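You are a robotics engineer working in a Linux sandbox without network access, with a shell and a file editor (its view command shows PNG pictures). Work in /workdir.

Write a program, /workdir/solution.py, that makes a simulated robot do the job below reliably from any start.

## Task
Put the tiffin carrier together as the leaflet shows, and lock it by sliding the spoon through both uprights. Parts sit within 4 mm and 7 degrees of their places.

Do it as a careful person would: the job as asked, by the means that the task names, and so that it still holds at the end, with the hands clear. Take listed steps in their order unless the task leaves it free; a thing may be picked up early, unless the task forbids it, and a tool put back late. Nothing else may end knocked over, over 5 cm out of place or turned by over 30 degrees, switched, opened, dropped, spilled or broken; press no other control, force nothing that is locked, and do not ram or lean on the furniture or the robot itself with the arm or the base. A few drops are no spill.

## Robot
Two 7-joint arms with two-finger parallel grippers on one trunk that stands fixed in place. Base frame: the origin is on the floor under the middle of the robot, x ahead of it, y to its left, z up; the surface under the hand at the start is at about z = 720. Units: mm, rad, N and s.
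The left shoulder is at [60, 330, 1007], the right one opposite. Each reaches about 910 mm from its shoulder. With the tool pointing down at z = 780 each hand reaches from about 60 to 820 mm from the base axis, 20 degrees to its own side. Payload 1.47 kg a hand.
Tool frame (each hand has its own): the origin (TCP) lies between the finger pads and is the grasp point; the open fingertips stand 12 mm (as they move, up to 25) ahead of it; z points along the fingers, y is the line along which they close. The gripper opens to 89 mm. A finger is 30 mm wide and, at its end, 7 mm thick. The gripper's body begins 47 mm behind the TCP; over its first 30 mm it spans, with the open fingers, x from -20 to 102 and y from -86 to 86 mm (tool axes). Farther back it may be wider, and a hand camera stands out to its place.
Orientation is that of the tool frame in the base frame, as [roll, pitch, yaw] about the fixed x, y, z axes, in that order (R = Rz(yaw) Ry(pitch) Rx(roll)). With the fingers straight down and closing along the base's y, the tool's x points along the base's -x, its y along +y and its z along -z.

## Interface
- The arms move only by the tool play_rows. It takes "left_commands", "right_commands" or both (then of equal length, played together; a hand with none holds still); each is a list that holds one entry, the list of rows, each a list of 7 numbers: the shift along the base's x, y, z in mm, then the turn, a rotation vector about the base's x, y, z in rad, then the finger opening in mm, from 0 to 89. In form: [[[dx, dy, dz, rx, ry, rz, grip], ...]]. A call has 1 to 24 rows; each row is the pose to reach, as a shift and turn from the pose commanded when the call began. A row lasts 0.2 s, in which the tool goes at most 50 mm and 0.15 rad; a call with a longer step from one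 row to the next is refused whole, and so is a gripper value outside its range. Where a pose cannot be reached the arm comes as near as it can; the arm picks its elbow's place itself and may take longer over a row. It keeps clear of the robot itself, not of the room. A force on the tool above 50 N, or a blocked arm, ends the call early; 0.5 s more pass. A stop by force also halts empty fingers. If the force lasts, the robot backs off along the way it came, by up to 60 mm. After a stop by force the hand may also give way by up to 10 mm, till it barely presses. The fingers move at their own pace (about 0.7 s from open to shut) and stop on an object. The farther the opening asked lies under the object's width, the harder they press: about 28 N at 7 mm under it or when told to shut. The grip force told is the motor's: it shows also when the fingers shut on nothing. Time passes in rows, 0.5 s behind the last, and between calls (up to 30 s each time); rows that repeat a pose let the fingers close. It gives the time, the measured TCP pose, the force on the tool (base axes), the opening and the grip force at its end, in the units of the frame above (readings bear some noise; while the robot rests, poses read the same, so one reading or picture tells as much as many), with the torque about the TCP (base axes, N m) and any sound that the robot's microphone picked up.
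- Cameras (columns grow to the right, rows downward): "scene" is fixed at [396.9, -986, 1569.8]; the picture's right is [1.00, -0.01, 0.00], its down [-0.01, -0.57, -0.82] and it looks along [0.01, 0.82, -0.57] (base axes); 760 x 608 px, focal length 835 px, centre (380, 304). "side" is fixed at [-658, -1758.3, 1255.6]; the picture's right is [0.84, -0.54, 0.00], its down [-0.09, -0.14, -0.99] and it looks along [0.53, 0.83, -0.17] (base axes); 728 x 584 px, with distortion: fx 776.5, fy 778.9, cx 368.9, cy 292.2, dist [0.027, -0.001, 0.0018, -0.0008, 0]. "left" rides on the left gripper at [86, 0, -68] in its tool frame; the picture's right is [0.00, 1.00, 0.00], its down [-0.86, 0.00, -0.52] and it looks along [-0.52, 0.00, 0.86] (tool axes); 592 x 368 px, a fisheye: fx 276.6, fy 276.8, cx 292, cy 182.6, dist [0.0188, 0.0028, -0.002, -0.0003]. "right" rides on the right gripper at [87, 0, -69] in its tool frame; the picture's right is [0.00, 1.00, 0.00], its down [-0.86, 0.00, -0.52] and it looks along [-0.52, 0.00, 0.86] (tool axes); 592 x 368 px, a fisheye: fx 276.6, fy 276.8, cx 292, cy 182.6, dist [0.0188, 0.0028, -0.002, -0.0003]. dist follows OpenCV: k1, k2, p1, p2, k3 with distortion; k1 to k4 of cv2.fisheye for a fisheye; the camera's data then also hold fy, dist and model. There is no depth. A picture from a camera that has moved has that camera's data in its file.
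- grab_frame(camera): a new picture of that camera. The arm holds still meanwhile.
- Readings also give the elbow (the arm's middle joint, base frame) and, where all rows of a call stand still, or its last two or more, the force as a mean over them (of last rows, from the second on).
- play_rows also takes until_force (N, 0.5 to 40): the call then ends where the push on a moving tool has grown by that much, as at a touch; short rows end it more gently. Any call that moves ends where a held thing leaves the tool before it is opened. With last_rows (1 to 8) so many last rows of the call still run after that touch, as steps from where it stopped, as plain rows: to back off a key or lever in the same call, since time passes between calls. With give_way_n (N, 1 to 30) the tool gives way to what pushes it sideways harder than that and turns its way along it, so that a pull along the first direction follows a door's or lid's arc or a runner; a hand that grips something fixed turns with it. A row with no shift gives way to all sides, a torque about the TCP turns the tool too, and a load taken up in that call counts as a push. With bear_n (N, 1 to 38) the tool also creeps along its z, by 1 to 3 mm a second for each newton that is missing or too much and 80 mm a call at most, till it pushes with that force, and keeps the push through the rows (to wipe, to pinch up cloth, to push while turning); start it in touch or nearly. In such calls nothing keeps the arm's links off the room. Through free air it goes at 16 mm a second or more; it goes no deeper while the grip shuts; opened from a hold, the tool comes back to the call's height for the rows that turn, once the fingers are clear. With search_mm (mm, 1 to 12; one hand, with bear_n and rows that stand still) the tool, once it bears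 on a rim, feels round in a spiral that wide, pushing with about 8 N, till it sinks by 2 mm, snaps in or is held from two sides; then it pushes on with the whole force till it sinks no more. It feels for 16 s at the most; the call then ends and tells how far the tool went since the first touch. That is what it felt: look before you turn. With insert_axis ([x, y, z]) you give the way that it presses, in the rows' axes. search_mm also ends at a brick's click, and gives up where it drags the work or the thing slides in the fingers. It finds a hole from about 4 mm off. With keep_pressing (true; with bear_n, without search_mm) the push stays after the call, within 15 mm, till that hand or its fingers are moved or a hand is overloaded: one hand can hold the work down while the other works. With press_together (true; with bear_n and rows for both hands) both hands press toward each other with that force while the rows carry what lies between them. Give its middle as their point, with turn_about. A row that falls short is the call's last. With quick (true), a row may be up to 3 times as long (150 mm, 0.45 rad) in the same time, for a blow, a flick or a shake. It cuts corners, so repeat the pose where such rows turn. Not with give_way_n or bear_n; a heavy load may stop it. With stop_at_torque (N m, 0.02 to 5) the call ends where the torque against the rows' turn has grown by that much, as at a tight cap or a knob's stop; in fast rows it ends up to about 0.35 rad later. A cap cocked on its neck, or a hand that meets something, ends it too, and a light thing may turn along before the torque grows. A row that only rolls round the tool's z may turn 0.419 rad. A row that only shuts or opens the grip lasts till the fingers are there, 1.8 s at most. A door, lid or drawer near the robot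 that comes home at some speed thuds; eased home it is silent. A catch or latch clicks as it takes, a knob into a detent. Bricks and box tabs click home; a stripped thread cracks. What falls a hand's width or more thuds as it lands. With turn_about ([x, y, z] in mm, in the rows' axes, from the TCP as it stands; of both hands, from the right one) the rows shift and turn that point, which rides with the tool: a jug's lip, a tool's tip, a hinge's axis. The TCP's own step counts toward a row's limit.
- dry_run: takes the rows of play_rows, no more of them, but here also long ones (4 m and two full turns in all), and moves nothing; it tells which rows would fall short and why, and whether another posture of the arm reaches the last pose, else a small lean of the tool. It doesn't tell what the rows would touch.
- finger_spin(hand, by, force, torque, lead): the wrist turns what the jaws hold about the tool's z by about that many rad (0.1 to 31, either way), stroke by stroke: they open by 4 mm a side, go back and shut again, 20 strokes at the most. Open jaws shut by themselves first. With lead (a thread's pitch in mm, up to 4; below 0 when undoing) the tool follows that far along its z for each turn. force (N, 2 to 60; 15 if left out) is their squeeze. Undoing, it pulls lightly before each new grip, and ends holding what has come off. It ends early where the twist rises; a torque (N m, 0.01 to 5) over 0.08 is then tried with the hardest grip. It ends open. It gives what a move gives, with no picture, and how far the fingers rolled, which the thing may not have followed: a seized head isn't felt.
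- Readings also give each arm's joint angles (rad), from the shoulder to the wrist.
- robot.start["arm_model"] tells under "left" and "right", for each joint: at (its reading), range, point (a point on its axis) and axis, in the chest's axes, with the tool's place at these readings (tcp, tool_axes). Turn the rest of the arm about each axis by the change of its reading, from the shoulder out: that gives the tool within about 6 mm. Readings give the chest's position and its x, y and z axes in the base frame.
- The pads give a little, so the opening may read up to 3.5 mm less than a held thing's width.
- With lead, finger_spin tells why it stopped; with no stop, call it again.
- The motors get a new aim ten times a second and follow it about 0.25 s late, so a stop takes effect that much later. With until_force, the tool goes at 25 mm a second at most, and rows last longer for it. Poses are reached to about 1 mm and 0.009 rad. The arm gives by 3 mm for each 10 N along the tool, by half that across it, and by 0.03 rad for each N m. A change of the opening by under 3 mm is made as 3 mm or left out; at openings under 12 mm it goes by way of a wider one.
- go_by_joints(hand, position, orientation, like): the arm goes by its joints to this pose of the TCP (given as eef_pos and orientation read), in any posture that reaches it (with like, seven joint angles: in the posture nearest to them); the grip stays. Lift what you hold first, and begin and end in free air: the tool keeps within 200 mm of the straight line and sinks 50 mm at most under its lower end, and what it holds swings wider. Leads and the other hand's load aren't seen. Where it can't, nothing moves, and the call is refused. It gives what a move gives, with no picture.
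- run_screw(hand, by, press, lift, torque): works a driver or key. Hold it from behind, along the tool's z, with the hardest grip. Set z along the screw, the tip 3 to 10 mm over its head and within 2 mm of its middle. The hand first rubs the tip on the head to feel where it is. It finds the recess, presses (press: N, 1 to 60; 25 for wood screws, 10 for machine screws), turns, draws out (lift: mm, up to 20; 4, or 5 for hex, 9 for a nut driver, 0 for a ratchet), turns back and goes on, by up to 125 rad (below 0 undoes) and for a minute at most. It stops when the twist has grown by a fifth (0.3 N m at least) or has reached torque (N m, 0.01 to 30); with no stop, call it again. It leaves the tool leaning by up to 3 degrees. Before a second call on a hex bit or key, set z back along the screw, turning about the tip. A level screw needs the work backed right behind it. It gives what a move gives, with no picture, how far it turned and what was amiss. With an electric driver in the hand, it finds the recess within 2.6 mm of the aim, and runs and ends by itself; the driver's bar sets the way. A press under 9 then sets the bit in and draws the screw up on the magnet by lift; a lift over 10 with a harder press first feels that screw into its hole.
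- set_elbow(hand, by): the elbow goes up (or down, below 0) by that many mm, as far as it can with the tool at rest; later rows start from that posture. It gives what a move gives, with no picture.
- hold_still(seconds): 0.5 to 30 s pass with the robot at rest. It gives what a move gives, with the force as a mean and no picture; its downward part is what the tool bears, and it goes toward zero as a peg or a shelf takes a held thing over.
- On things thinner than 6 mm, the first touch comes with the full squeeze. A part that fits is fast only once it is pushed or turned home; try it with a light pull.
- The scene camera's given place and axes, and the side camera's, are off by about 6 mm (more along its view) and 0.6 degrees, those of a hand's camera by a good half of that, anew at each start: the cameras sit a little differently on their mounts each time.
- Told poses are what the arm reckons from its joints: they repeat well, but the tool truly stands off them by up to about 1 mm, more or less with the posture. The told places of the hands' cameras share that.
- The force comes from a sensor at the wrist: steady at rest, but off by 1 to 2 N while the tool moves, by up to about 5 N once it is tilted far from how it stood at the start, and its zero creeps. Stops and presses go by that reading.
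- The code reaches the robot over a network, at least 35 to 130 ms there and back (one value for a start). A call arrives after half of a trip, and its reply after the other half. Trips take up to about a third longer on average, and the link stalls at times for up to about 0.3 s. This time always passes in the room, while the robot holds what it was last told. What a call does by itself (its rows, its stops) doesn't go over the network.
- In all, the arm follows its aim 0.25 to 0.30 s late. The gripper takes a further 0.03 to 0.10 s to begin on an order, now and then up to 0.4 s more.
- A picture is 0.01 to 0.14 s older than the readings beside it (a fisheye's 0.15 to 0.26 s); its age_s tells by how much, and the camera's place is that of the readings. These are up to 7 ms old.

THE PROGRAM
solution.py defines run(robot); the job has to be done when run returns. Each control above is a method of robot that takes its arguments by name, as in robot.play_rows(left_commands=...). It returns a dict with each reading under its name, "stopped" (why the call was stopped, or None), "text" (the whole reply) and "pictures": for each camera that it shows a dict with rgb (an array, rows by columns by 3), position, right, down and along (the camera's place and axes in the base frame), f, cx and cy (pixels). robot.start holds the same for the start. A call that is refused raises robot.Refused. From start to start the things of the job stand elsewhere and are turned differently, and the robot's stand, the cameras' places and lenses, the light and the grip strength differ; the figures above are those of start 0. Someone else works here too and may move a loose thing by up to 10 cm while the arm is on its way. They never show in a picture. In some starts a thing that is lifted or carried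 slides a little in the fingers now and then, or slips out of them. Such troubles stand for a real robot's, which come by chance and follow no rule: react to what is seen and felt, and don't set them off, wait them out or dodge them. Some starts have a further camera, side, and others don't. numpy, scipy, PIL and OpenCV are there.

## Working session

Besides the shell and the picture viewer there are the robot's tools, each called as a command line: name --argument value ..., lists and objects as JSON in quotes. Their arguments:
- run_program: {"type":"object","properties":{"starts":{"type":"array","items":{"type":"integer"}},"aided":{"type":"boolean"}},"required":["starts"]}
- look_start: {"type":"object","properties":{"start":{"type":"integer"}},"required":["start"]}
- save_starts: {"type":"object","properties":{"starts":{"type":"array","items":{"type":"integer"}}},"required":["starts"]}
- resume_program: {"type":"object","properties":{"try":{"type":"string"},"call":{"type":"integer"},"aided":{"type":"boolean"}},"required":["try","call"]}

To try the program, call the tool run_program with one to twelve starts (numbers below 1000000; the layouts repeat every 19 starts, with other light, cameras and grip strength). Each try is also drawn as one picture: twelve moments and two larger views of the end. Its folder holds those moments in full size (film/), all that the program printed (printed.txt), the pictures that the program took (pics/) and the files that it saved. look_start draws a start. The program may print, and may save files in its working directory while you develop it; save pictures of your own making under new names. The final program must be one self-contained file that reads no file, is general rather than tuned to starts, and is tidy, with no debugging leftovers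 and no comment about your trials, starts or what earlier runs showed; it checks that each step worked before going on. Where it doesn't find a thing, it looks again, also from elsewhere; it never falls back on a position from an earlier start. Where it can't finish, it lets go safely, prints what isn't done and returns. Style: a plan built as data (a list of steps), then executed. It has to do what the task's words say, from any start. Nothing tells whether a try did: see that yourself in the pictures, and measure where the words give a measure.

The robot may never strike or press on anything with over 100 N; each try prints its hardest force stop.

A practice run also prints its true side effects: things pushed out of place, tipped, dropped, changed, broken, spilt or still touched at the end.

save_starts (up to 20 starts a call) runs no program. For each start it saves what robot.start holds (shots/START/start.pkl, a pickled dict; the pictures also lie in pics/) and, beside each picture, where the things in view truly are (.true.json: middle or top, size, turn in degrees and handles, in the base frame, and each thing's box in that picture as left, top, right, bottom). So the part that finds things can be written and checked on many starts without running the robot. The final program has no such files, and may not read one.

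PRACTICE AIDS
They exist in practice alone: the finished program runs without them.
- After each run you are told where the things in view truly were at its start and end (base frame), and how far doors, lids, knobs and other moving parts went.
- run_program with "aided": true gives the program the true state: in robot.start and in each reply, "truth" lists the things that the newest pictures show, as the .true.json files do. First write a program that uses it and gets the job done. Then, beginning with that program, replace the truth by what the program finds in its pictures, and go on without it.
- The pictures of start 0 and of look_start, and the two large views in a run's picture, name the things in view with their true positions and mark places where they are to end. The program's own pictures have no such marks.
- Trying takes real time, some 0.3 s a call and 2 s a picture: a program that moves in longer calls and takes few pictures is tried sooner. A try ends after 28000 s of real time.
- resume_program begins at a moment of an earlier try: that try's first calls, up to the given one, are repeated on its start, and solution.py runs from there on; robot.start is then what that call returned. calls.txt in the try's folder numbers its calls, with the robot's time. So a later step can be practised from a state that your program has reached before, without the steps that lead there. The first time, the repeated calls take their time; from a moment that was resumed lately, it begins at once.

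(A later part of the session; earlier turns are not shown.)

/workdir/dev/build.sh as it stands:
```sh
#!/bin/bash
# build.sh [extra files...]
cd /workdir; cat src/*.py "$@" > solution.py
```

```bash
cd /workdir
grep -v "align\| check \|hold_still" runs/013_start0/log.txt | cut -c1-230 | sed -n 15,125p
```

```text
18 42s ######## STEP handle
19 42s === grasp handle right [0.0 0.0 64.0] [0.00 -0.00 -1.00] [1.00 0.00 0.00] twin 0
20 76s    TRUE handle at [607.0 -4.0 756.0 141.0 0.0] [720.0, 793.0] tool [605 -5 1000] w 44.5
23 83s spot handle [6] True 1:0.66[0.68 0.61]327 1:0.16[0.11 0.22]309 0:0.66[0.68 0.62]327 last 0.66[0.68 0.62]327 [605.7 -3.8 720.0] 140.9 err [-1.3 0.2 0.3] yaw -0.1 tilt 0.0/0
26 88s spot handle [7] True  last 0.61[0.60 0.60]367 [606.3 -3.8 720.0] 140.8 err [-0.7 0.2 0.3] yaw -0.2 tilt 0.0/0
29 92s    TRUE handle in tool [0.4 -0.1 27.3 0.2 0.0] [746.0, 819.0] tool [606 -3 809] w 15.6
30 92s hold [8] handle kept 0.64[0.57 0.70]241 slid 0.65[0.60 0.68]241 NEW [-0.1 -0.2 63.8] [0.4 0.4 -0.1] w 15.6 err [0.3 -0.1 -0.2] yaw -0.3 tilt 0.4/0
32 99s    TRUE handle in tool [0.8 1.0 26.7 -0.3 7.0] [815.0, 900.0] tool [560 -40 885] w 15.1
32 99s !!!! DROP handle [560.0 -40.3 884.6]
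33 100s    TRUE handle at [620.0 -121.0 735.0 24.0 104.0] [707.0, 763.0] tool [560 -40 885] w 60.1
33 100s PRINT Setback: dropped on purpose.
43 118s spot handle [9, 10, 11, 12] True 1:0.25[0.23 0.24]245 1:0.51[0.56 0.45]420 3:0.27[0.30 0.21]92 5:0.51[0.56 0.46]415 0:0.06[0.04 0.07]844 last 0.06[0.04 0.07]844 [604.6 -88.7 744.0] 23.4 err [-1.4 -0.0 -0.0] yaw -0.6 tilt 1
47 149s spot handle [13, 14] True 1:0.28[0.22 0.35]322 1:0.54[0.64 0.45]463 5:0.61[0.64 0.57]466 0:0.54[0.64 0.45]463 last 0.54[0.64 0.45]463 [604.4 -86.9 737.0] 23.3 err [-1.5 1.1 -3.5] yaw -0.7 tilt 98.8/104
47 149s home handle False [-133.47 294.96 1.88] TRULY [-213.5 -255.4 -21.3] yaw -47 tilt 104
48 149s === grasp handle right [67.0 -15.0 21.6] [0.00 1.00 0.00] [1.00 0.00 0.00] twin 180
53 170s spot handle [15] True 1:0.38[0.34 0.39]180 1:0.43[0.53 0.33]256 0:0.39[0.33 0.43]282 last 0.39[0.33 0.43]282 [604.9 -88.1 744.0] 23.7 err [-0.9 0.7 -0.0] yaw -0.3 tilt 104.5/104
56 176s spot handle [16] True  last 0.47[0.51 0.41]205 [604.4 -87.1 744.1] 24.7 err [-0.9 1.9 -0.0] yaw 0.7 tilt 104.5/104
59 180s    TRUE handle in tool [-67.0 -16.3 14.0 179.3 104.0] [732.0, 789.0] tool [554 -138 779] w 3.9
60 180s hold [17] handle kept 0.29[0.38 0.19]80 slid 0.26[0.55 0.13]55 NEW [-65.5 21.9 12.5] [-91.7 -0.8 -1.0] w 3.9 err [-2.1 1.0 0.9] yaw 0.9 tilt 106.2/104
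60 180s === put down False [604.4 -87.1 744.1]
62 180s dry left hand would fall short: row 3 (row 3: the arm would meet the other arm; short by 8.0 mm and 0.0 rad; no clear posture reaches the last pose from here; it does with the tool turned by [-0.227, -0.1
64 180s dry left hand would fall short: row 1, 2 (row 1: the arm would meet the other arm; short by 9.0 mm and 0.017 rad; no clear posture reaches the last pose from here)
67 186s    TRUE handle in tool [-66.6 -16.1 14.7 179.6 81.0] [1005.0, 1057.0] tool [546 -128 1043] w 3.9
68 191s    TRUE handle in tool [-66.6 -15.2 14.5 180.0 48.0] [1065.0, 1145.0] tool [535 -113 1105] w 3.9
69 193s    TRUE handle in tool [-66.4 -15.1 14.2 -179.9 43.0] [1074.0, 1157.0] tool [534 -112 1114] w 3.9
70 197s    TRUE handle in tool [0.5 0.1 116.8 1.2 43.0] [1074.0, 1157.0] tool [425 -56 1199] w 88.9
70 197s === meet ('right', '[534 -112 1114]', 'z', '[-0.38 0.62 -0.68]', 'x', '[0.86 0.51 -0.02]') ('left', '[425 -56 1199]', 'z', '[0.35 -0.61 -0.71]', 'x', '[-0.87 -0.50 -0.00]')
72 197s hold [18, 19] handle kept 0.58[0.62 0.53]376 slid 0.58[0.63 0.53]413 NEW [-66.0 22.0 14.2] [-90.3 -0.0 0.4] w 3.9 err [0.4 -0.3 -0.8] yaw 0.3 tilt 43.5/43
73 201s    TRUE handle in tool [-0.5 0.0 71.0 -0.4 43.0] [1074.0, 1157.0] tool [441 -85 1168] w 44.5
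75 201s hold [20, 21] handle kept 0.57[0.62 0.52]437 slid 0.57[0.62 0.52]461 NEW [-65.8 21.9 14.7] [-90.3 0.0 0.4] w 3.9 err [0.4 -0.7 -1.1] yaw 0.3 tilt 43.5/43
76 205s    TRUE handle in tool [-0.1 -0.3 26.3 -0.4 43.0] [1074.0, 1157.0] tool [457 -111 1135] w 44.5
78 208s    TRUE handle in tool [-65.7 -15.2 14.6 -179.9 43.0] [1074.0, 1157.0] tool [533 -111 1113] w 32.0
79 210s    TRUE handle in tool [-66.5 -15.6 84.7 -179.9 43.0] [1074.0, 1157.0] tool [560 -155 1161] w 32.0
80 213s    TRUE handle in tool [415.1 96.7 -53.3 130.7 43.0] [1074.0, 1157.0] tool [300 -520 1060] w 32.0
81 213s hold [22] handle kept 0.65[0.55 0.77]253 slid 0.67[0.58 0.76]236 NEW [0.0 0.4 63.0] [-0.6 0.1 0.1] w 15.6 err [-0.1 -0.1 0.4] yaw 0.4 tilt 42.9/43
81 213s === handed over left err [-0.1 -0.1 0.4] yaw 0.4 tilt 42.9/43
82 215s    TRUE handle in tool [0.2 0.2 27.0 -0.4 43.0] [1074.0, 1157.0] tool [457 -111 1135] w 15.1
83 215s hold [23] handle kept 0.67[0.57 0.77]235 slid 0.68[0.59 0.77]236  [0.0 0.4 63.0] [-0.6 0.1 0.1] w 15.1 err [0.1 0.0 0.3] yaw 0.5 tilt 42.9/43
84 220s    TRUE handle in tool [0.4 -0.5 27.0 0.2 0.0] [951.0, 1025.0] tool [560 41 1015] w 15.1
85 221s    TRUE handle in tool [-0.3 -0.4 26.3 0.3 4.0] [889.0, 972.0] tool [560 40 957] w 15.1
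85 221s !!!! DROP handle [559.8 40.4 957.2]
86 222s play_rows  ['heard: thud'] [560.0 40.5 957.3] F [-0.20 0.50 0.00] w 60.1
86 222s    TRUE handle at [628.0 108.0 736.0 0.0 104.0] [706.0, 766.0] tool [560 40 957] w 60.1
86 222s PRINT Setback: dropped on purpose.
96 237s spot carrier [24, 25, 26, 27] True  last 0.69[0.65 0.73]784 [447.9 164.4 720.0] 71.1 err [-0.1 0.4 -0.0] yaw 0.1 tilt 0.0/0
96 237s spot handle [24, 25, 26, 27] True 1:0.24[0.24 0.22]631 1:0.50[0.58 0.43]720 3:0.10[0.07 0.14]861 5:0.50[0.58 0.43]711 0:0.03[0.03 0.03]818 last 0.03[0.03 0.03]818 [628.4 144.1 744.1] -180.0 err [0.4 1.0 -0.0] yaw 0.0 tilt 
100 265s spot handle [28, 29] True 1:0.31[0.31 0.29]355 1:0.53[0.64 0.44]462 5:0.56[0.61 0.50]457 0:0.53[0.64 0.44]462 last 0.53[0.64 0.44]462 [628.0 143.3 744.1] -179.5 err [0.3 0.1 -0.0] yaw 0.5 tilt 104.5/104
100 265s home handle False [-126.45 181.35 2.09] TRULY [5.7 -188.4 -21.3] yaw -71 tilt 104
101 265s === grasp handle left [67.0 15.0 21.6] [0.00 -1.00 0.00] [1.00 0.00 0.00] twin 180
105 284s spot handle [30] True 1:0.39[0.43 0.34]172 1:0.45[0.60 0.34]248 0:0.44[0.59 0.33]249 last 0.44[0.59 0.33]249 [627.4 143.3 744.1] -179.6 err [-0.3 0.1 -0.0] yaw 0.4 tilt 104.5/104
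107 288s play_rows stopped in row 3 (left hand): the force on the tool changed by as much [] [694.9 118.8 797.1] F [-0.40 0.50 0.20] w 32.0
107 288s PRINT Setback: something is in the left hand's way.
117 305s spot handle [31, 32, 33, 34] True 1:0.27[0.28 0.24]279 1:0.48[0.55 0.42]919 3:0.13[0.12 0.14]1043 5:0.51[0.55 0.47]915 0:0.51[0.57 0.44]919 last 0.51[0.57 0.44]919 [628.2 143.5 744.1] -179.8 err [0.3 0.4 -0.0] yaw 0.2 til
121 338s spot handle [35, 36] True 1:0.30[0.24 0.38]330 1:0.54[0.64 0.45]464 5:0.58[0.64 0.52]454 0:0.54[0.64 0.45]463 last 0.54[0.64 0.45]463 [628.0 143.6 744.1] -179.4 err [0.3 0.4 -0.0] yaw 0.6 tilt 104.5/104
121 338s home handle False [-126.44 181.25 2.09] TRULY [5.7 -188.4 -21.3] yaw -71 tilt 104
122 338s === grasp handle left [67.0 15.0 21.6] [0.00 -1.00 0.00] [1.00 0.00 0.00] twin 180
126 354s spot handle [37] True 1:0.37[0.42 0.31]185 1:0.52[0.58 0.44]248 0:0.53[0.58 0.46]249 last 0.53[0.58 0.46]249 [628.1 143.4 744.1] -179.7 err [0.3 0.3 -0.0] yaw 0.3 tilt 104.5/104
128 359s play_rows stopped in row 5 (left hand): the force on the tool changed by as much [] [695.1 119.1 787.4] F [-0.20 1.30 -0.20] w 32.0
128 359s PRINT Setback: something is in the left hand's way.
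138 376s spot handle [38, 39, 40, 41] True 1:0.32[0.33 0.29]277 1:0.51[0.57 0.45]917 3:0.12[0.12 0.13]1040 5:0.52[0.57 0.47]916 0:0.51[0.57 0.44]917 last 0.51[0.57 0.44]917 [628.2 143.5 744.1] -179.7 err [0.3 0.3 -0.0] yaw 0.3 til
142 403s spot handle [42, 43] True 1:0.33[0.27 0.38]332 1:0.54[0.63 0.46]462 5:0.58[0.62 0.53]454 0:0.54[0.63 0.46]461 last 0.54[0.63 0.46]461 [627.6 143.5 744.1] -179.4 err [-0.0 0.3 -0.0] yaw 0.6 tilt 104.4/104
142 403s home handle False [-126.44 180.93 2.09] TRULY [5.7 -188.4 -21.3] yaw -71 tilt 104
143 403s === grasp handle left [67.0 15.0 21.6] [0.00 -1.00 0.00] [1.00 0.00 0.00] twin 180
147 419s spot handle [44] True 1:0.38[0.43 0.31]184 1:0.54[0.58 0.47]249 0:0.55[0.58 0.49]249 last 0.55[0.58 0.49]249 [627.7 143.1 744.1] -179.8 err [-0.1 -0.0 -0.0] yaw 0.2 tilt 104.4/104
150 424s spot handle [45] True  last 0.38[0.62 0.26]188 [627.6 144.0 744.1] 179.5 err [-0.7 0.8 0.0] yaw -0.5 tilt 104.4/104
153 428s    TRUE handle in tool [-67.2 15.6 15.1 0.4 104.0] [731.0, 788.0] tool [694 119 778] w 3.9
154 428s hold [46] handle kept 0.44[0.60 0.30]61 slid 0.45[0.60 0.32]55 NEW [-67.5 -20.9 14.4] [91.0 -0.8 1.6] w 3.9 err [-0.0 0.1 0.0] yaw -0.3 tilt 105.3/104
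154 428s === put down False [627.6 144.0 744.1]
157 434s    TRUE handle in tool [-67.3 16.0 15.2 0.3 44.0] [1075.0, 1157.0] tool [468 -156 1114] w 3.9
158 438s    TRUE handle in tool [0.1 -0.4 117.0 -1.1 44.0] [1075.0, 1157.0] tool [400 -259 1199] w 88.4
158 438s === meet ('left', '[468 -156 1114]', 'z', '[-0.02 -0.72 -0.69]', 'x', '[1.00 -0.02 -0.01]') ('right', '[400 -259 1199]', 'z', '[0.00 0.71 -0.71]', 'x', '[1.00 0.00 0.00]')
160 438s hold [47, 48] handle kept 0.55[0.73 0.42]326 slid 0.55[0.73 0.42]325 NEW [-67.8 -21.0 14.7] [90.3 0.1 0.2] w 3.9 err [-0.4 0.7 -0.4] yaw -0.2 tilt 44.3/44
161 443s    TRUE handle in tool [0.4 -0.1 72.0 0.3 44.0] [1075.0, 1157.0] tool [399 -226 1167] w 43.2
163 443s hold [49, 50] handle kept 0.51[0.72 0.38]364 slid 0.51[0.72 0.38]362 NEW [-67.7 -21.1 15.0] [90.2 0.0 0.0] w 3.9 err [-0.4 0.6 -0.6] yaw -0.3 tilt 44.2/44
164 447s    TRUE handle in tool [0.5 0.1 26.7 0.3 44.0] [1075.0, 1157.0] tool [399 -195 1135] w 43.2
166 450s    TRUE handle in tool [-67.4 16.1 15.4 0.4 44.0] [1075.0, 1156.0] tool [468 -155 1114] w 32.0
167 452s    TRUE handle in tool [-67.4 16.2 85.2 0.3 44.0] [1075.0, 1156.0] tool [470 -105 1163] w 32.0
168 456s    TRUE handle in tool [742.4 24.2 -54.3 79.4 44.0] [1075.0, 1156.0] tool [300 560 1060] w 32.0
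169 456s hold [51] handle kept 0.65[0.57 0.74]243 slid 0.65[0.57 0.72]243 NEW [0.7 0.4 63.2] [-0.6 -0.2 -0.1] w 15.6 err [-0.2 0.2 -0.2] yaw -0.5 tilt 43.8/44
169 456s === handed over right err [-0.2 0.2 -0.2] yaw -0.5 tilt 43.8/44
170 458s    TRUE handle in tool [0.8 -0.2 26.6 0.3 44.0] [1075.0, 1156.0] tool [399 -195 1135] w 15.1
171 458s hold [52] handle kept 0.65[0.57 0.73]238 slid 0.65[0.58 0.72]237  [0.7 0.4 63.2] [-0.6 -0.2 -0.1] w 15.1 err [-0.2 0.1 -0.4] yaw -0.5 tilt 43.8/44
172 462s    TRUE handle in tool [0.6 -0.5 26.4 -0.1 0.0] [951.0, 1024.0] tool [540 60 1014] w 15.1
176 478s play_rows stopped in row 8 (right hand): the force on the tool changed by as muc [] [539.3 60.4 783.7] F [0.30 -0.30 0.40] w 15.1
176 478s let go [-68.4 -120.6 0.5] TRULY [-67.4 -120.5 0.7] yaw -71 tilt 0
177 480s    TRUE handle at [540.0 61.0 756.0 0.0 0.0] [720.0, 793.0] tool [539 60 784] w 43.9
178 482s === put down True [540.0 60.0 720.0]
179 484s PRINT The handle is in place.
179 484s ######## STEP spoon
180 491s    TRUE spoon at [580.0 351.0 744.0 -90.0 0.0] [741.0, 747.0] tool [300 -521 1060] w 43.9
181 491s === grasp spoon left [77.3 0.0 6.0] [-0.15 -0.00 -0.99] [0.99 -0.00 -0.15] twin 0
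185 505s spot spoon [53] True 1:0.75[0.81 0.66]117 1:0.28[0.33 0.21]123 0:0.75[0.81 0.66]117 last 0.75[0.81 0.66]117 [580.4 351.4 745.6] -89.9 err [0.4 0.4 -0.0] yaw 0.1 tilt 0.0/0
188 510s spot spoon [54] True  last 0.81[0.81 0.75]76 [580.1 351.8 745.6] -89.9 err [0.1 0.8 0.0] yaw 0.1 tilt 0.0/0
191 514s    TRUE spoon in tool [-74.7 -0.3 18.5 0.0 0.0] [766.0, 772.0] tool [580 274 776] w 26.5
192 514s hold [55] spoon kept 0.78[0.74 0.77]65 slid 0.79[0.75 0.77]71 NEW [-75.3 0.1 16.4] [0.3 -8.0 0.2] w 26.5 err [-0.3 0.3 0.6] yaw 0.1 tilt 0.6/0
195 524s    TRUE spoon in tool [-75.6 0.6 18.8 0.8 9.0] [879.0, 909.0] tool [634 234 892] w 26.5
195 524s !!!! DROP spoon [634.0 234.2 892.2]
196 525s play_rows  ['heard: thud'] [634.0 234.1 892.2] F [-0.70 0.90 -0.30] w 60.1
196 525s    TRUE spoon at [587.0 177.0 722.0 44.0 1.0] [717.0, 726.0] tool [634 234 892] w 60.1
196 525s PRINT Setback: dropped on purpose.
207 543s spot carrier [56, 57, 58, 59] True  last 0.65[0.58 0.74]638 [448.4 163.8 720.0] 71.0 err [0.4 -0.2 -0.0] yaw 0.0 tilt 0.0/0
207 543s spot spoon [56, 57, 58, 59] True 1:0.37[0.35 0.36]173 1:0.64[0.67 0.60]448 5:0.65[0.67 0.62]448 0:0.25[0.28 0.20]458 last 0.25[0.28 0.20]458 [588.3 178.4 722.5] 44.3 err [1.3 1.4 -1.1] yaw 0.3 tilt 0.0/1
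211 560s spot spoon [60, 61] True 1:0.42[0.56 0.32]234 1:0.71[0.77 0.64]220 5:0.72[0.78 0.64]219 0:0.71[0.77 0.64]220 last 0.71[0.77 0.64]220 [587.6 178.5 722.5] 44.3 err [0.6 1.5 -1.1] yaw 0.3 tilt 0.0/1
211 560s home spoon False [41.31 214.65 0.47] TRULY [57.5 -127.2 3.6] yaw -27 tilt 1
212 560s === grasp spoon left [-10.0 -0.0 25.0] [0.00 0.00 -1.00] [-1.00 0.00 0.00] twin 0
217 581s spot spoon [62] True 1:0.37[0.50 0.25]178 1:0.58[0.66 0.48]176 0:0.38[0.69 0.23]177 last 0.38[0.69 0.23]177 [589.4 179.4 722.5] 44.3 err [2.4 2.4 -1.1] yaw 0.3 tilt 0.0/1
220 586s spot spoon [63] True  last 0.56[0.69 0.44]182 [590.1 180.4 722.5] 44.2 err [3.1 3.4 -1.1] yaw 0.2 tilt 0.0/1
222 589s play_rows stopped in row 9 (left hand): the force on the tool changed by as much [] [582.9 173.0 745.5] F [-0.40 0.70 -0.10] w 23.9
224 592s    TRUE spoon in tool [-6.1 -0.3 24.4 -180.0 1.0] [742.0, 751.0] tool [582 173 770] w 8.1
225 592s hold [64] spoon kept 0.59[0.67 0.40]125 slid 0.61[0.74 0.40]137 NEW [-9.9 0.3 23.4] [-2.5 0.0 -179.7] w 8.1 err [2.3 3.1 -0.6] yaw 0.3 tilt 1.5/1
228 598s    TRUE spoon in tool [-5.4 -0.5 24.2 -178.9 45.0] [1077.0, 1103.0] tool [390 -133 1107] w 8.1
```

```bash
cd /workdir; cat runs/013_start0/log.txt | cut -c1-230 | awk '$1>=228 && $1<=400'
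```

```text
228 598s    TRUE spoon in tool [-5.4 -0.5 24.2 -178.9 45.0] [1077.0, 1103.0] tool [390 -133 1107] w 8.1
230 603s    TRUE spoon in tool [-56.2 -0.5 109.5 0.3 45.0] [1077.0, 1103.0] tool [452 -228 1167] w 88.9
230 603s === meet ('left', '[391 -133 1107]', 'z', '[-0.03 -0.71 -0.71]', 'x', '[-1.00 0.02 0.02]') ('right', '[452 -228 1167]', 'z', '[0.00 0.71 -0.71]', 'x', '[1.00 -0.00 0.00]')
232 603s hold [65, 66] spoon kept 0.60[0.64 0.54]217 slid 0.66[0.73 0.58]214 NEW [-6.9 -0.1 22.3] [-2.4 -1.7 -179.8] w 8.1 err [0.9 -0.0 -0.2] yaw 0.1 tilt 44.1/45
233 608s    TRUE spoon in tool [381.9 29.2 -27.3 -79.9 45.0] [1077.0, 1103.0] tool [300 -520 1059] w 88.9
233 608s === side ['0.72[0.74 0.64]96', '0.25[0.60 0.11]97'] err [0.9 -0.0 -0.2] yaw 0.1 tilt 44.1/45
234 614s    TRUE spoon in tool [-5.9 0.4 23.4 -179.4 13.0] [1007.0, 1019.0] tool [531 105 1036] w 8.1
235 616s    TRUE spoon in tool [-6.0 1.0 23.6 179.8 1.0] [983.0, 989.0] tool [584 196 1010] w 8.1
236 617s    TRUE spoon in tool [-6.7 0.3 23.8 179.2 12.0] [949.0, 969.0] tool [584 196 982] w 8.1
236 617s !!!! DROP spoon [583.9 195.5 982.0]
237 619s play_rows  ['heard: thud'] [583.9 195.4 982.0] F [-0.30 0.70 -0.80] w 60.1
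237 619s    TRUE spoon at [570.0 187.0 722.0 135.0 1.0] [717.0, 726.0] tool [584 195 982] w 60.1
237 619s PRINT Setback: dropped on purpose.
247 634s spot carrier [67, 68, 69, 70] True  last 0.66[0.58 0.76]636 [448.4 163.7 720.0] 71.1 err [0.4 -0.3 -0.0] yaw 0.1 tilt 0.0/0
247 634s align 0.66[0.58 0.76]636 [448.4 163.7] 71.1 err [0.4 -0.3 -0.0] yaw 0.1 tilt 0.0/0
247 634s spot spoon [67, 68, 69, 70] True 1:0.35[0.44 0.28]489 1:0.65[0.62 0.66]471 5:0.66[0.65 0.67]474 0:0.19[0.28 0.13]500 last 0.19[0.28 0.13]500 [570.1 188.4 722.5] 135.1 err [0.1 1.4 -1.1] yaw 0.1 tilt 0.0/1
251 655s spot spoon [71, 72] True 1:0.44[0.46 0.40]201 1:0.64[0.63 0.62]200 5:0.68[0.71 0.62]200 0:0.64[0.63 0.62]200 last 0.64[0.63 0.62]200 [569.4 188.6 722.5] 134.6 err [-0.6 1.6 -1.1] yaw -0.4 tilt 0.0/1
251 655s home spoon False [44.81 203.22 1.11] TRULY [61.5 -107.9 3.6] yaw 64 tilt 1
252 655s === grasp spoon left [-30.0 -0.0 25.0] [0.00 0.00 -1.00] [-1.00 0.00 0.00] twin 0
256 672s spot spoon [73] True 1:0.49[0.43 0.52]183 1:0.46[0.62 0.32]166 0:0.57[0.70 0.44]181 last 0.57[0.70 0.44]181 [568.9 188.6 722.5] 134.5 err [-1.1 1.6 -1.1] yaw -0.5 tilt 0.0/1
259 678s spot spoon [74] False  last 0.30[0.71 0.15]171 [568.9 188.6 722.5] 134.5 err [-1.1 1.6 -1.1] yaw -0.5 tilt 0.0/1
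259 678s PRINT Setback: the spoon is not between the fingers.
269 693s spot carrier [75, 76, 77, 78] True  last 0.67[0.57 0.79]618 [448.2 164.0 720.0] 71.0 err [0.2 -0.0 -0.0] yaw -0.0 tilt 0.0/0
269 693s align 0.67[0.57 0.79]618 [448.2 164.0] 71.0 err [0.2 -0.0 -0.0] yaw -0.0 tilt 0.0/0
269 693s spot spoon [75, 76, 77, 78] True 1:0.35[0.41 0.30]501 1:0.65[0.63 0.67]473 5:0.66[0.64 0.66]474 0:0.65[0.63 0.67]473 last 0.65[0.63 0.67]473 [570.3 188.1 722.5] 135.0 err [0.3 1.1 -1.1] yaw 0.0 tilt 0.0/1
273 717s spot spoon [79, 80] True 1:0.30[0.28 0.29]205 1:0.58[0.52 0.62]200 5:0.67[0.69 0.62]201 0:0.61[0.57 0.62]200 last 0.61[0.57 0.62]200 [570.5 188.0 725.8] 134.7 err [0.5 1.0 2.2] yaw -0.3 tilt 0.1/1
273 717s home spoon False [44.69 201.12 1.11] TRULY [61.5 -107.9 3.6] yaw 64 tilt 1
274 717s === grasp spoon left [-30.0 -0.0 25.0] [0.00 0.00 -1.00] [-1.00 0.00 0.00] twin 0
278 732s spot spoon [81] True 1:0.49[0.43 0.51]181 1:0.61[0.64 0.55]178 0:0.66[0.68 0.59]183 last 0.66[0.68 0.59]183 [571.0 187.1 725.3] 134.4 err [1.0 0.1 1.7] yaw -0.6 tilt 0.9/1
281 737s spot spoon [82] True  last 0.72[0.70 0.70]188 [571.3 187.0 725.0] 134.7 err [1.3 0.0 1.4] yaw -0.3 tilt 0.9/1
283 740s play_rows stopped in row 9 (left hand): the force on the tool changed by as much [] [592.6 166.0 745.5] F [-0.10 1.10 -0.60] w 23.9
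285 743s    TRUE spoon in tool [-30.6 0.8 24.6 -179.8 1.0] [742.0, 751.0] tool [592 166 770] w 8.1
286 743s hold [83] spoon kept 0.63[0.67 0.33]105 slid 0.65[0.71 0.33]97 NEW [-30.4 -0.1 21.7] [-1.3 -0.6 -179.9] w 8.1 err [0.8 0.5 1.3] yaw -0.1 tilt 1.7/1
289 748s    TRUE spoon in tool [-30.8 0.9 24.2 179.6 45.0] [1076.0, 1101.0] tool [433 -152 1106] w 8.1
290 752s    TRUE spoon in tool [-52.6 -2.1 109.3 -0.0 45.0] [1076.0, 1101.0] tool [316 -191 1167] w 88.9
290 752s === meet ('left', '[433 -152 1106]', 'z', '[-0.34 -0.61 -0.71]', 'x', '[0.87 -0.49 0.01]') ('right', '[316 -191 1167]', 'z', '[0.35 0.61 -0.71]', 'x', '[-0.87 0.50 0.01]')
292 752s hold [84, 85] spoon kept 0.64[0.61 0.64]196 slid 0.54[0.58 0.47]205 NEW [-30.4 0.3 22.8] [-0.1 -2.0 -179.6] w 8.1 err [0.4 0.0 0.5] yaw 0.6 tilt 45.9/45
293 757s    TRUE spoon in tool [380.1 34.2 -27.7 69.9 45.0] [1076.0, 1101.0] tool [299 -521 1060] w 88.9
293 757s === side ['0.66[0.61 0.65]113', '0.24[0.50 0.12]111'] err [0.4 0.0 0.5] yaw 0.6 tilt 45.9/45
294 759s    TRUE spoon in tool [-30.8 0.6 25.0 179.6 45.0] [1076.0, 1101.0] tool [434 -152 1106] w 8.1
295 764s    TRUE spoon in tool [-29.5 0.3 24.2 179.6 1.0] [972.0, 980.0] tool [616 158 1000] w 8.1
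296 764s hold [86] spoon kept 0.48[0.82 0.02]89 slid 0.61[0.83 0.16]88 NEW [-31.1 0.2 25.9] [0.1 -2.2 -179.8] w 8.1 err [0.7 1.5 -3.3] yaw 0.6 tilt 0.3/1
298 767s hold [87] spoon kept 0.45[0.78 0.00]88 slid 0.63[0.77 0.21]88 NEW [-30.9 0.1 21.9] [-0.9 -3.0 -179.8] w 8.1 err [0.4 0.6 1.1] yaw 0.6 tilt 0.9/1
298 767s spot carrier [87] True 1:0.66[0.59 0.70]243 0:0.66[0.59 0.70]243 last 0.66[0.59 0.70]243 [448.6 164.6 720.0] 70.8 err [0.6 0.6 -0.0] yaw -0.2 tilt 0.0/0
298 767s spot carrier [86, 87] True  last 0.67[0.61 0.72]487 [448.8 164.2 720.0] 71.7 err [0.8 0.2 -0.0] yaw 0.7 tilt 0.0/0
298 767s align 0.66[0.60 0.73]487 [448.9 164.2] 71.8 err [0.9 0.2 -0.0] yaw 0.8 tilt 0.0/0
302 780s    TRUE spoon in tool [-154.4 -154.6 266.2 121.8 2.0] [892.0, 900.0] tool [564 25 1030] w 88.9
304 781s watcher [563.2 25.0 1030.0] -51 0.76[0.77 0.72]244 [0.1 -1.8 1.9 -0.0 0.0 -0.0]
306 781s hold [89, 90] spoon kept 0.58[0.80 0.38]141 slid 0.61[0.80 0.41]140 NEW [-30.7 0.1 24.3] [-0.1 -3.9 -179.8] w 8.1 err [-0.2 0.9 -1.8] yaw 0.7 tilt 0.7/2
306 781s check [89, 90] 0.70[0.67 0.71]291 [0.5 -0.5]
306 781s align 0.64[0.57 0.71]531 [449.0 164.1] 72.0 err [1.0 0.1 -0.0] yaw 1.0 tilt 0.0/0
307 784s    TRUE spoon in tool [-29.8 -0.1 24.5 179.5 2.0] [895.0, 902.0] tool [494 309 923] w 8.1
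308 784s hold_still  [] [494.6 309.2 922.6] F [-0.20 1.10 -1.20] w 8.1
309 788s    TRUE spoon in tool [-29.9 0.0 23.9 -179.9 3.0] [894.0, 903.0] tool [490 291 923] w 8.1
310 789s hold_still  [] [489.7 291.0 922.5] F [0.00 1.10 -1.30] w 8.1
312 789s hold [91, 92] spoon kept 0.62[0.80 0.43]146 slid 0.62[0.79 0.44]144 NEW [-30.6 0.1 24.5] [0.4 -4.0 -179.8] w 8.1 err [0.1 0.7 -1.2] yaw 0.0 tilt 0.2/2
312 789s check [91, 92] 0.71[0.67 0.72]321 [0.7 -0.5]
312 789s align 0.62[0.56 0.68]555 [449.5 163.9] 72.0 err [1.4 -0.1 -0.0] yaw 1.0 tilt 0.0/0
314 792s hold_still  [] [489.7 290.9 922.5] F [-0.20 1.00 -1.30] w 8.1
316 796s hold_still  [] [486.1 278.3 922.2] F [0.00 1.00 -1.10] w 8.1
318 796s hold [93, 94] spoon kept 0.59[0.73 0.42]126 slid 0.62[0.77 0.45]108 NEW [-34.4 0.1 24.0] [-0.1 -1.4 -179.9] w 8.1 err [1.9 3.7 -1.2] yaw -0.2 tilt 1.6/2
318 796s check [93, 94] 0.72[0.69 0.74]348 [-0.1 -0.0]
319 798s    TRUE spoon in tool [-30.7 0.4 23.7 -179.7 1.0] [894.0, 901.0] tool [485 275 922] w 8.1
323 804s hold [95, 96] spoon kept 0.68[0.61 0.69]149 slid 0.68[0.62 0.67]151 NEW [-31.5 -0.1 23.9] [-0.3 -3.3 -179.9] w 8.1 err [0.1 1.9 -0.8] yaw -0.3 tilt 1.2/1
323 804s check_carrier raised ['0.07[0.04 0.08]372']
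323 804s PRINT Setback: the carrier has moved.
327 819s    TRUE spoon in tool [878.8 52.6 88.8 -7.9 1.0] [972.0, 979.0] tool [300 -520 1060] w 88.9
328 819s    TRUE spoon in tool [878.5 58.6 87.1 -8.3 1.0] [972.0, 979.0] tool [300 -520 1060] w 88.9
329 819s hold [97] spoon kept 0.44[0.82 0.04]89 slid 0.69[0.81 0.32]89  [-31.5 -0.1 23.9] [-0.3 -3.3 -179.9] w 8.1 err [0.7 1.7 -0.5] yaw -0.2 tilt 1.2/1
330 821s    TRUE spoon in tool [-29.7 0.1 24.7 -179.8 1.0] [972.0, 979.0] tool [495 308 1000] w 8.1
332 823s hold [98] spoon kept 0.43[0.75 0.03]89 slid 0.66[0.74 0.32]89  [-31.5 -0.1 23.9] [-0.3 -3.3 -179.9] w 8.1 err [0.5 1.6 -1.1] yaw -0.1 tilt 0.1/2
334 827s hold [99] spoon kept 0.46[0.83 0.05]89 slid 0.64[0.84 0.26]90  [-31.5 -0.1 23.9] [-0.3 -3.3 -179.9] w 8.1 err [0.4 1.0 -0.8] yaw -0.1 tilt 0.1/2
334 827s spot carrier [99] True 1:0.72[0.64 0.77]129 0:0.05[0.02 0.05]244 last 0.05[0.02 0.05]244 [429.6 100.9 720.0] 72.4 err [1.6 -1.1 0.0] yaw 0.4 tilt 0.0/0
334 827s spot carrier [98, 99] True  last 0.63[0.55 0.71]258 [428.9 102.0 720.0] 74.3 err [0.9 0.0 -0.0] yaw 2.3 tilt 0.0/0
334 827s PRINT Setback: the carrier is not where it was.
336 830s hold [100] spoon kept 0.46[0.84 0.05]89 slid 0.64[0.84 0.25]90  [-31.5 -0.1 23.9] [-0.3 -3.3 -179.9] w 8.1 err [1.0 1.1 -1.7] yaw -0.2 tilt 0.2/2
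338 833s    TRUE spoon in tool [-29.7 0.4 23.7 179.8 2.0] [972.0, 979.0] tool [596 107 1000] w 8.1
339 833s hold [101] spoon kept 0.43[0.78 0.04]89 slid 0.66[0.78 0.31]89  [-31.5 -0.1 23.9] [-0.3 -3.3 -179.9] w 8.1 err [1.0 1.6 -1.8] yaw 0.2 tilt 0.1/2
341 836s hold [102] spoon kept 0.44[0.80 0.04]89 slid 0.69[0.82 0.33]91 NEW [-30.4 0.0 22.1] [-1.4 -3.7 -179.8] w 8.1 err [-0.5 0.2 0.5] yaw 0.3 tilt 0.7/2
341 836s spot carrier [102] True 1:0.67[0.58 0.75]241 0:0.67[0.58 0.75]241 last 0.67[0.58 0.75]241 [427.7 103.0 720.0] 70.8 err [-0.3 1.0 -0.0] yaw -1.2 tilt 0.0/0
341 836s spot carrier [101, 102] True  last 0.63[0.56 0.70]485 [428.1 102.0 720.0] 72.8 err [0.1 -0.0 -0.0] yaw 0.8 tilt 0.0/0
341 836s align 0.63[0.56 0.70]482 [428.3 101.9] 72.9 err [0.3 -0.1 -0.0] yaw 0.9 tilt 0.0/0
342 840s    TRUE spoon in tool [-29.7 0.2 24.7 -179.9 2.0] [971.0, 980.0] tool [473 248 1000] w 8.1
345 850s    TRUE spoon in tool [-157.4 -152.4 267.1 123.8 2.0] [891.0, 900.0] tool [542 -37 1029] w 88.9
347 850s watcher [542.5 -37.2 1030.0] -51 0.70[0.64 0.72]241 [0.6 -2.3 3.0 -0.0 0.0 -0.0]
349 850s hold [104, 105] spoon kept 0.61[0.80 0.42]142 slid 0.63[0.81 0.44]140 NEW [-30.5 0.1 23.8] [0.2 -1.6 -179.8] w 8.1 err [0.3 0.6 -1.6] yaw 0.1 tilt 1.6/2
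349 850s check [104, 105] 0.65[0.59 0.70]290 [0.2 -0.2]
349 850s align 0.60[0.53 0.68]534 [428.4 101.9] 73.1 err [0.4 -0.1 -0.0] yaw 1.1 tilt 0.0/0
350 853s    TRUE spoon in tool [-29.9 -0.2 24.2 -179.9 1.0] [894.0, 902.0] tool [472 248 922] w 8.1
351 854s hold_still  [] [472.3 247.6 922.0] F [0.00 0.70 -1.40] w 8.1
353 858s hold_still  [] [466.5 229.5 922.3] F [-0.10 0.90 -1.30] w 8.1
355 858s hold [106, 107] spoon kept 0.60[0.79 0.40]141 slid 0.61[0.79 0.42]141 NEW [-30.8 0.2 24.5] [-0.3 -6.2 -179.7] w 8.1 err [-0.4 0.9 -1.8] yaw 0.1 tilt 3.1/1
355 858s check [106, 107] 0.68[0.62 0.74]317 [0.5 -0.3]
355 858s align 0.60[0.55 0.65]552 [429.0 101.7] 73.0 err [1.0 -0.3 -0.0] yaw 1.0 tilt 0.0/0
356 861s    TRUE spoon in tool [-30.4 -0.5 23.9 -179.9 4.0] [895.0, 903.0] tool [466 230 923] w 8.1
357 862s hold_still  [] [466.1 229.6 923.0] F [0.10 0.90 -1.30] w 8.1
359 866s hold_still  [] [462.6 217.1 922.5] F [0.20 1.10 -1.20] w 8.1
361 866s hold [108, 109] spoon kept 0.62[0.72 0.47]126 slid 0.62[0.72 0.46]138 NEW [-30.1 0.2 24.2] [-0.3 -6.2 -179.7] w 8.1 err [-0.2 0.1 -1.5] yaw 0.1 tilt 0.2/4
361 866s check [108, 109] 0.69[0.63 0.73]343 [0.1 -0.1]
366 874s hold [110, 111] spoon kept 0.64[0.62 0.59]175 slid 0.64[0.65 0.57]173 NEW [-30.5 0.2 24.0] [0.1 -7.4 -179.6] w 8.1 err [0.3 1.0 -1.8] yaw 0.1 tilt 0.9/4
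366 874s check_carrier raised ['0.10[0.11 0.08]366']
366 874s PRINT Setback: the carrier has moved.
370 888s    TRUE spoon in tool [815.8 43.1 86.6 -7.1 4.0] [971.0, 980.0] tool [300 -520 1060] w 88.9
371 889s    TRUE spoon in tool [815.9 39.8 84.7 -6.9 4.0] [971.0, 980.0] tool [300 -520 1060] w 88.9
372 889s hold [112] spoon kept 0.42[0.84 0.01]101 slid 0.70[0.85 0.33]100  [-30.5 0.2 24.0] [0.1 -7.4 -179.6] w 8.1 err [-0.3 0.1 -0.7] yaw 0.1 tilt 0.9/4
373 891s    TRUE spoon in tool [-30.5 -0.2 24.5 -179.9 4.0] [971.0, 980.0] tool [472 248 1000] w 8.1
375 893s hold [113] spoon kept 0.45[0.76 0.01]99 slid 0.62[0.77 0.20]99 NEW [-30.7 0.2 22.9] [-1.5 -9.8 -179.5] w 8.1 err [-0.6 0.7 -0.8] yaw -0.1 tilt 2.2/4
377 897s hold [114] spoon kept 0.63[0.69 0.31]100 slid 0.64[0.72 0.31]101  [-30.7 0.2 22.9] [-1.5 -9.8 -179.5] w 8.1 err [0.1 0.9 -0.8] yaw -0.0 tilt 1.7/5
377 897s spot carrier [114] True 1:0.70[0.58 0.81]219 0:0.06[0.04 0.04]237 last 0.06[0.04 0.04]237 [412.9 48.6 720.0] 74.4 err [0.9 -0.4 0.0] yaw 1.4 tilt 0.0/0
377 897s spot carrier [113, 114] True  last 0.68[0.59 0.76]346 [412.7 49.1 720.0] 74.7 err [0.7 0.1 0.0] yaw 1.7 tilt 0.0/0
377 897s PRINT Setback: the carrier is not where it was.
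379 900s hold [115] spoon kept 0.63[0.69 0.31]100 slid 0.65[0.73 0.31]101  [-30.7 0.2 22.9] [-1.5 -9.8 -179.5] w 8.1 err [0.2 1.2 -0.9] yaw -0.1 tilt 1.8/4
381 904s    TRUE spoon in tool [-30.0 0.4 23.5 179.7 6.0] [970.0, 981.0] tool [548 -62 1000] w 8.1
382 904s hold [116] spoon kept 0.62[0.72 0.27]102 slid 0.58[0.71 0.17]89  [-30.7 0.2 22.9] [-1.5 -9.8 -179.5] w 8.1 err [0.3 0.6 -1.0] yaw 0.6 tilt 0.2/6
384 907s hold [117] spoon kept 0.65[0.86 0.20]101 slid 0.65[0.87 0.20]100  [-30.7 0.2 22.9] [-1.5 -9.8 -179.5] w 8.1 err [0.2 0.5 -0.1] yaw 0.7 tilt 0.2/6
384 907s spot carrier [117] True 1:0.72[0.65 0.75]213 0:0.72[0.65 0.75]213 last 0.72[0.65 0.75]213 [412.2 49.1 720.0] 73.1 err [0.2 0.1 0.0] yaw 0.1 tilt 0.0/0
384 907s spot carrier [116, 117] True  last 0.75[0.72 0.76]430 [411.8 48.9 720.0] 73.0 err [-0.2 -0.1 0.0] yaw 0.0 tilt 0.0/0
384 907s align 0.75[0.72 0.76]430 [411.8 48.9] 73.0 err [-0.2 -0.1 0.0] yaw -0.0 tilt 0.0/0
385 912s    TRUE spoon in tool [-29.6 0.0 24.0 -179.8 6.0] [970.0, 980.0] tool [455 196 999] w 8.1
388 922s    TRUE spoon in tool [-129.9 -168.5 249.9 112.2 6.0] [892.0, 903.0] tool [551 -64 1030] w 88.9
389 922s watcher [551.4 -64.7 1030.0] -39 0.76[0.77 0.72]217 [-1.5 0.8 -0.2 -0.0 0.0 0.0]
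391 922s hold [119, 120] spoon kept 0.65[0.75 0.50]162 slid 0.65[0.75 0.50]159 NEW [-30.3 0.1 22.6] [-0.3 -9.9 -179.5] w 8.1 err [-0.2 0.0 -0.1] yaw -0.0 tilt 0.7/6
391 922s check [119, 120] 0.70[0.66 0.71]265 [-0.4 0.2]
391 922s align 0.72[0.67 0.75]478 [411.8 49.0] 73.0 err [-0.2 -0.0 0.0] yaw 0.0 tilt 0.0/0
392 924s    TRUE spoon in tool [-29.8 0.6 24.4 -179.8 6.0] [892.0, 901.0] tool [454 195 920] w 8.1
393 925s hold_still  [] [454.1 195.3 920.3] F [0.20 1.00 -1.30] w 8.1
395 930s hold_still  [] [447.9 177.8 920.5] F [0.10 1.00 -1.20] w 8.1
397 930s hold [121, 122] spoon kept 0.73[0.77 0.62]166 slid 0.72[0.75 0.62]163 NEW [-30.1 0.1 22.4] [0.1 -9.6 -179.6] w 8.1 err [0.2 -0.3 0.7] yaw -0.1 tilt 0.4/6
397 930s check [121, 122] 0.68[0.62 0.73]303 [0.5 -0.1]
397 930s align 0.68[0.61 0.75]546 [411.9 49.0] 72.9 err [-0.1 -0.0 0.0] yaw -0.1 tilt 0.0/0
399 933s hold_still  [] [449.1 177.8 920.5] F [0.00 1.00 -1.40] w 8.1
```

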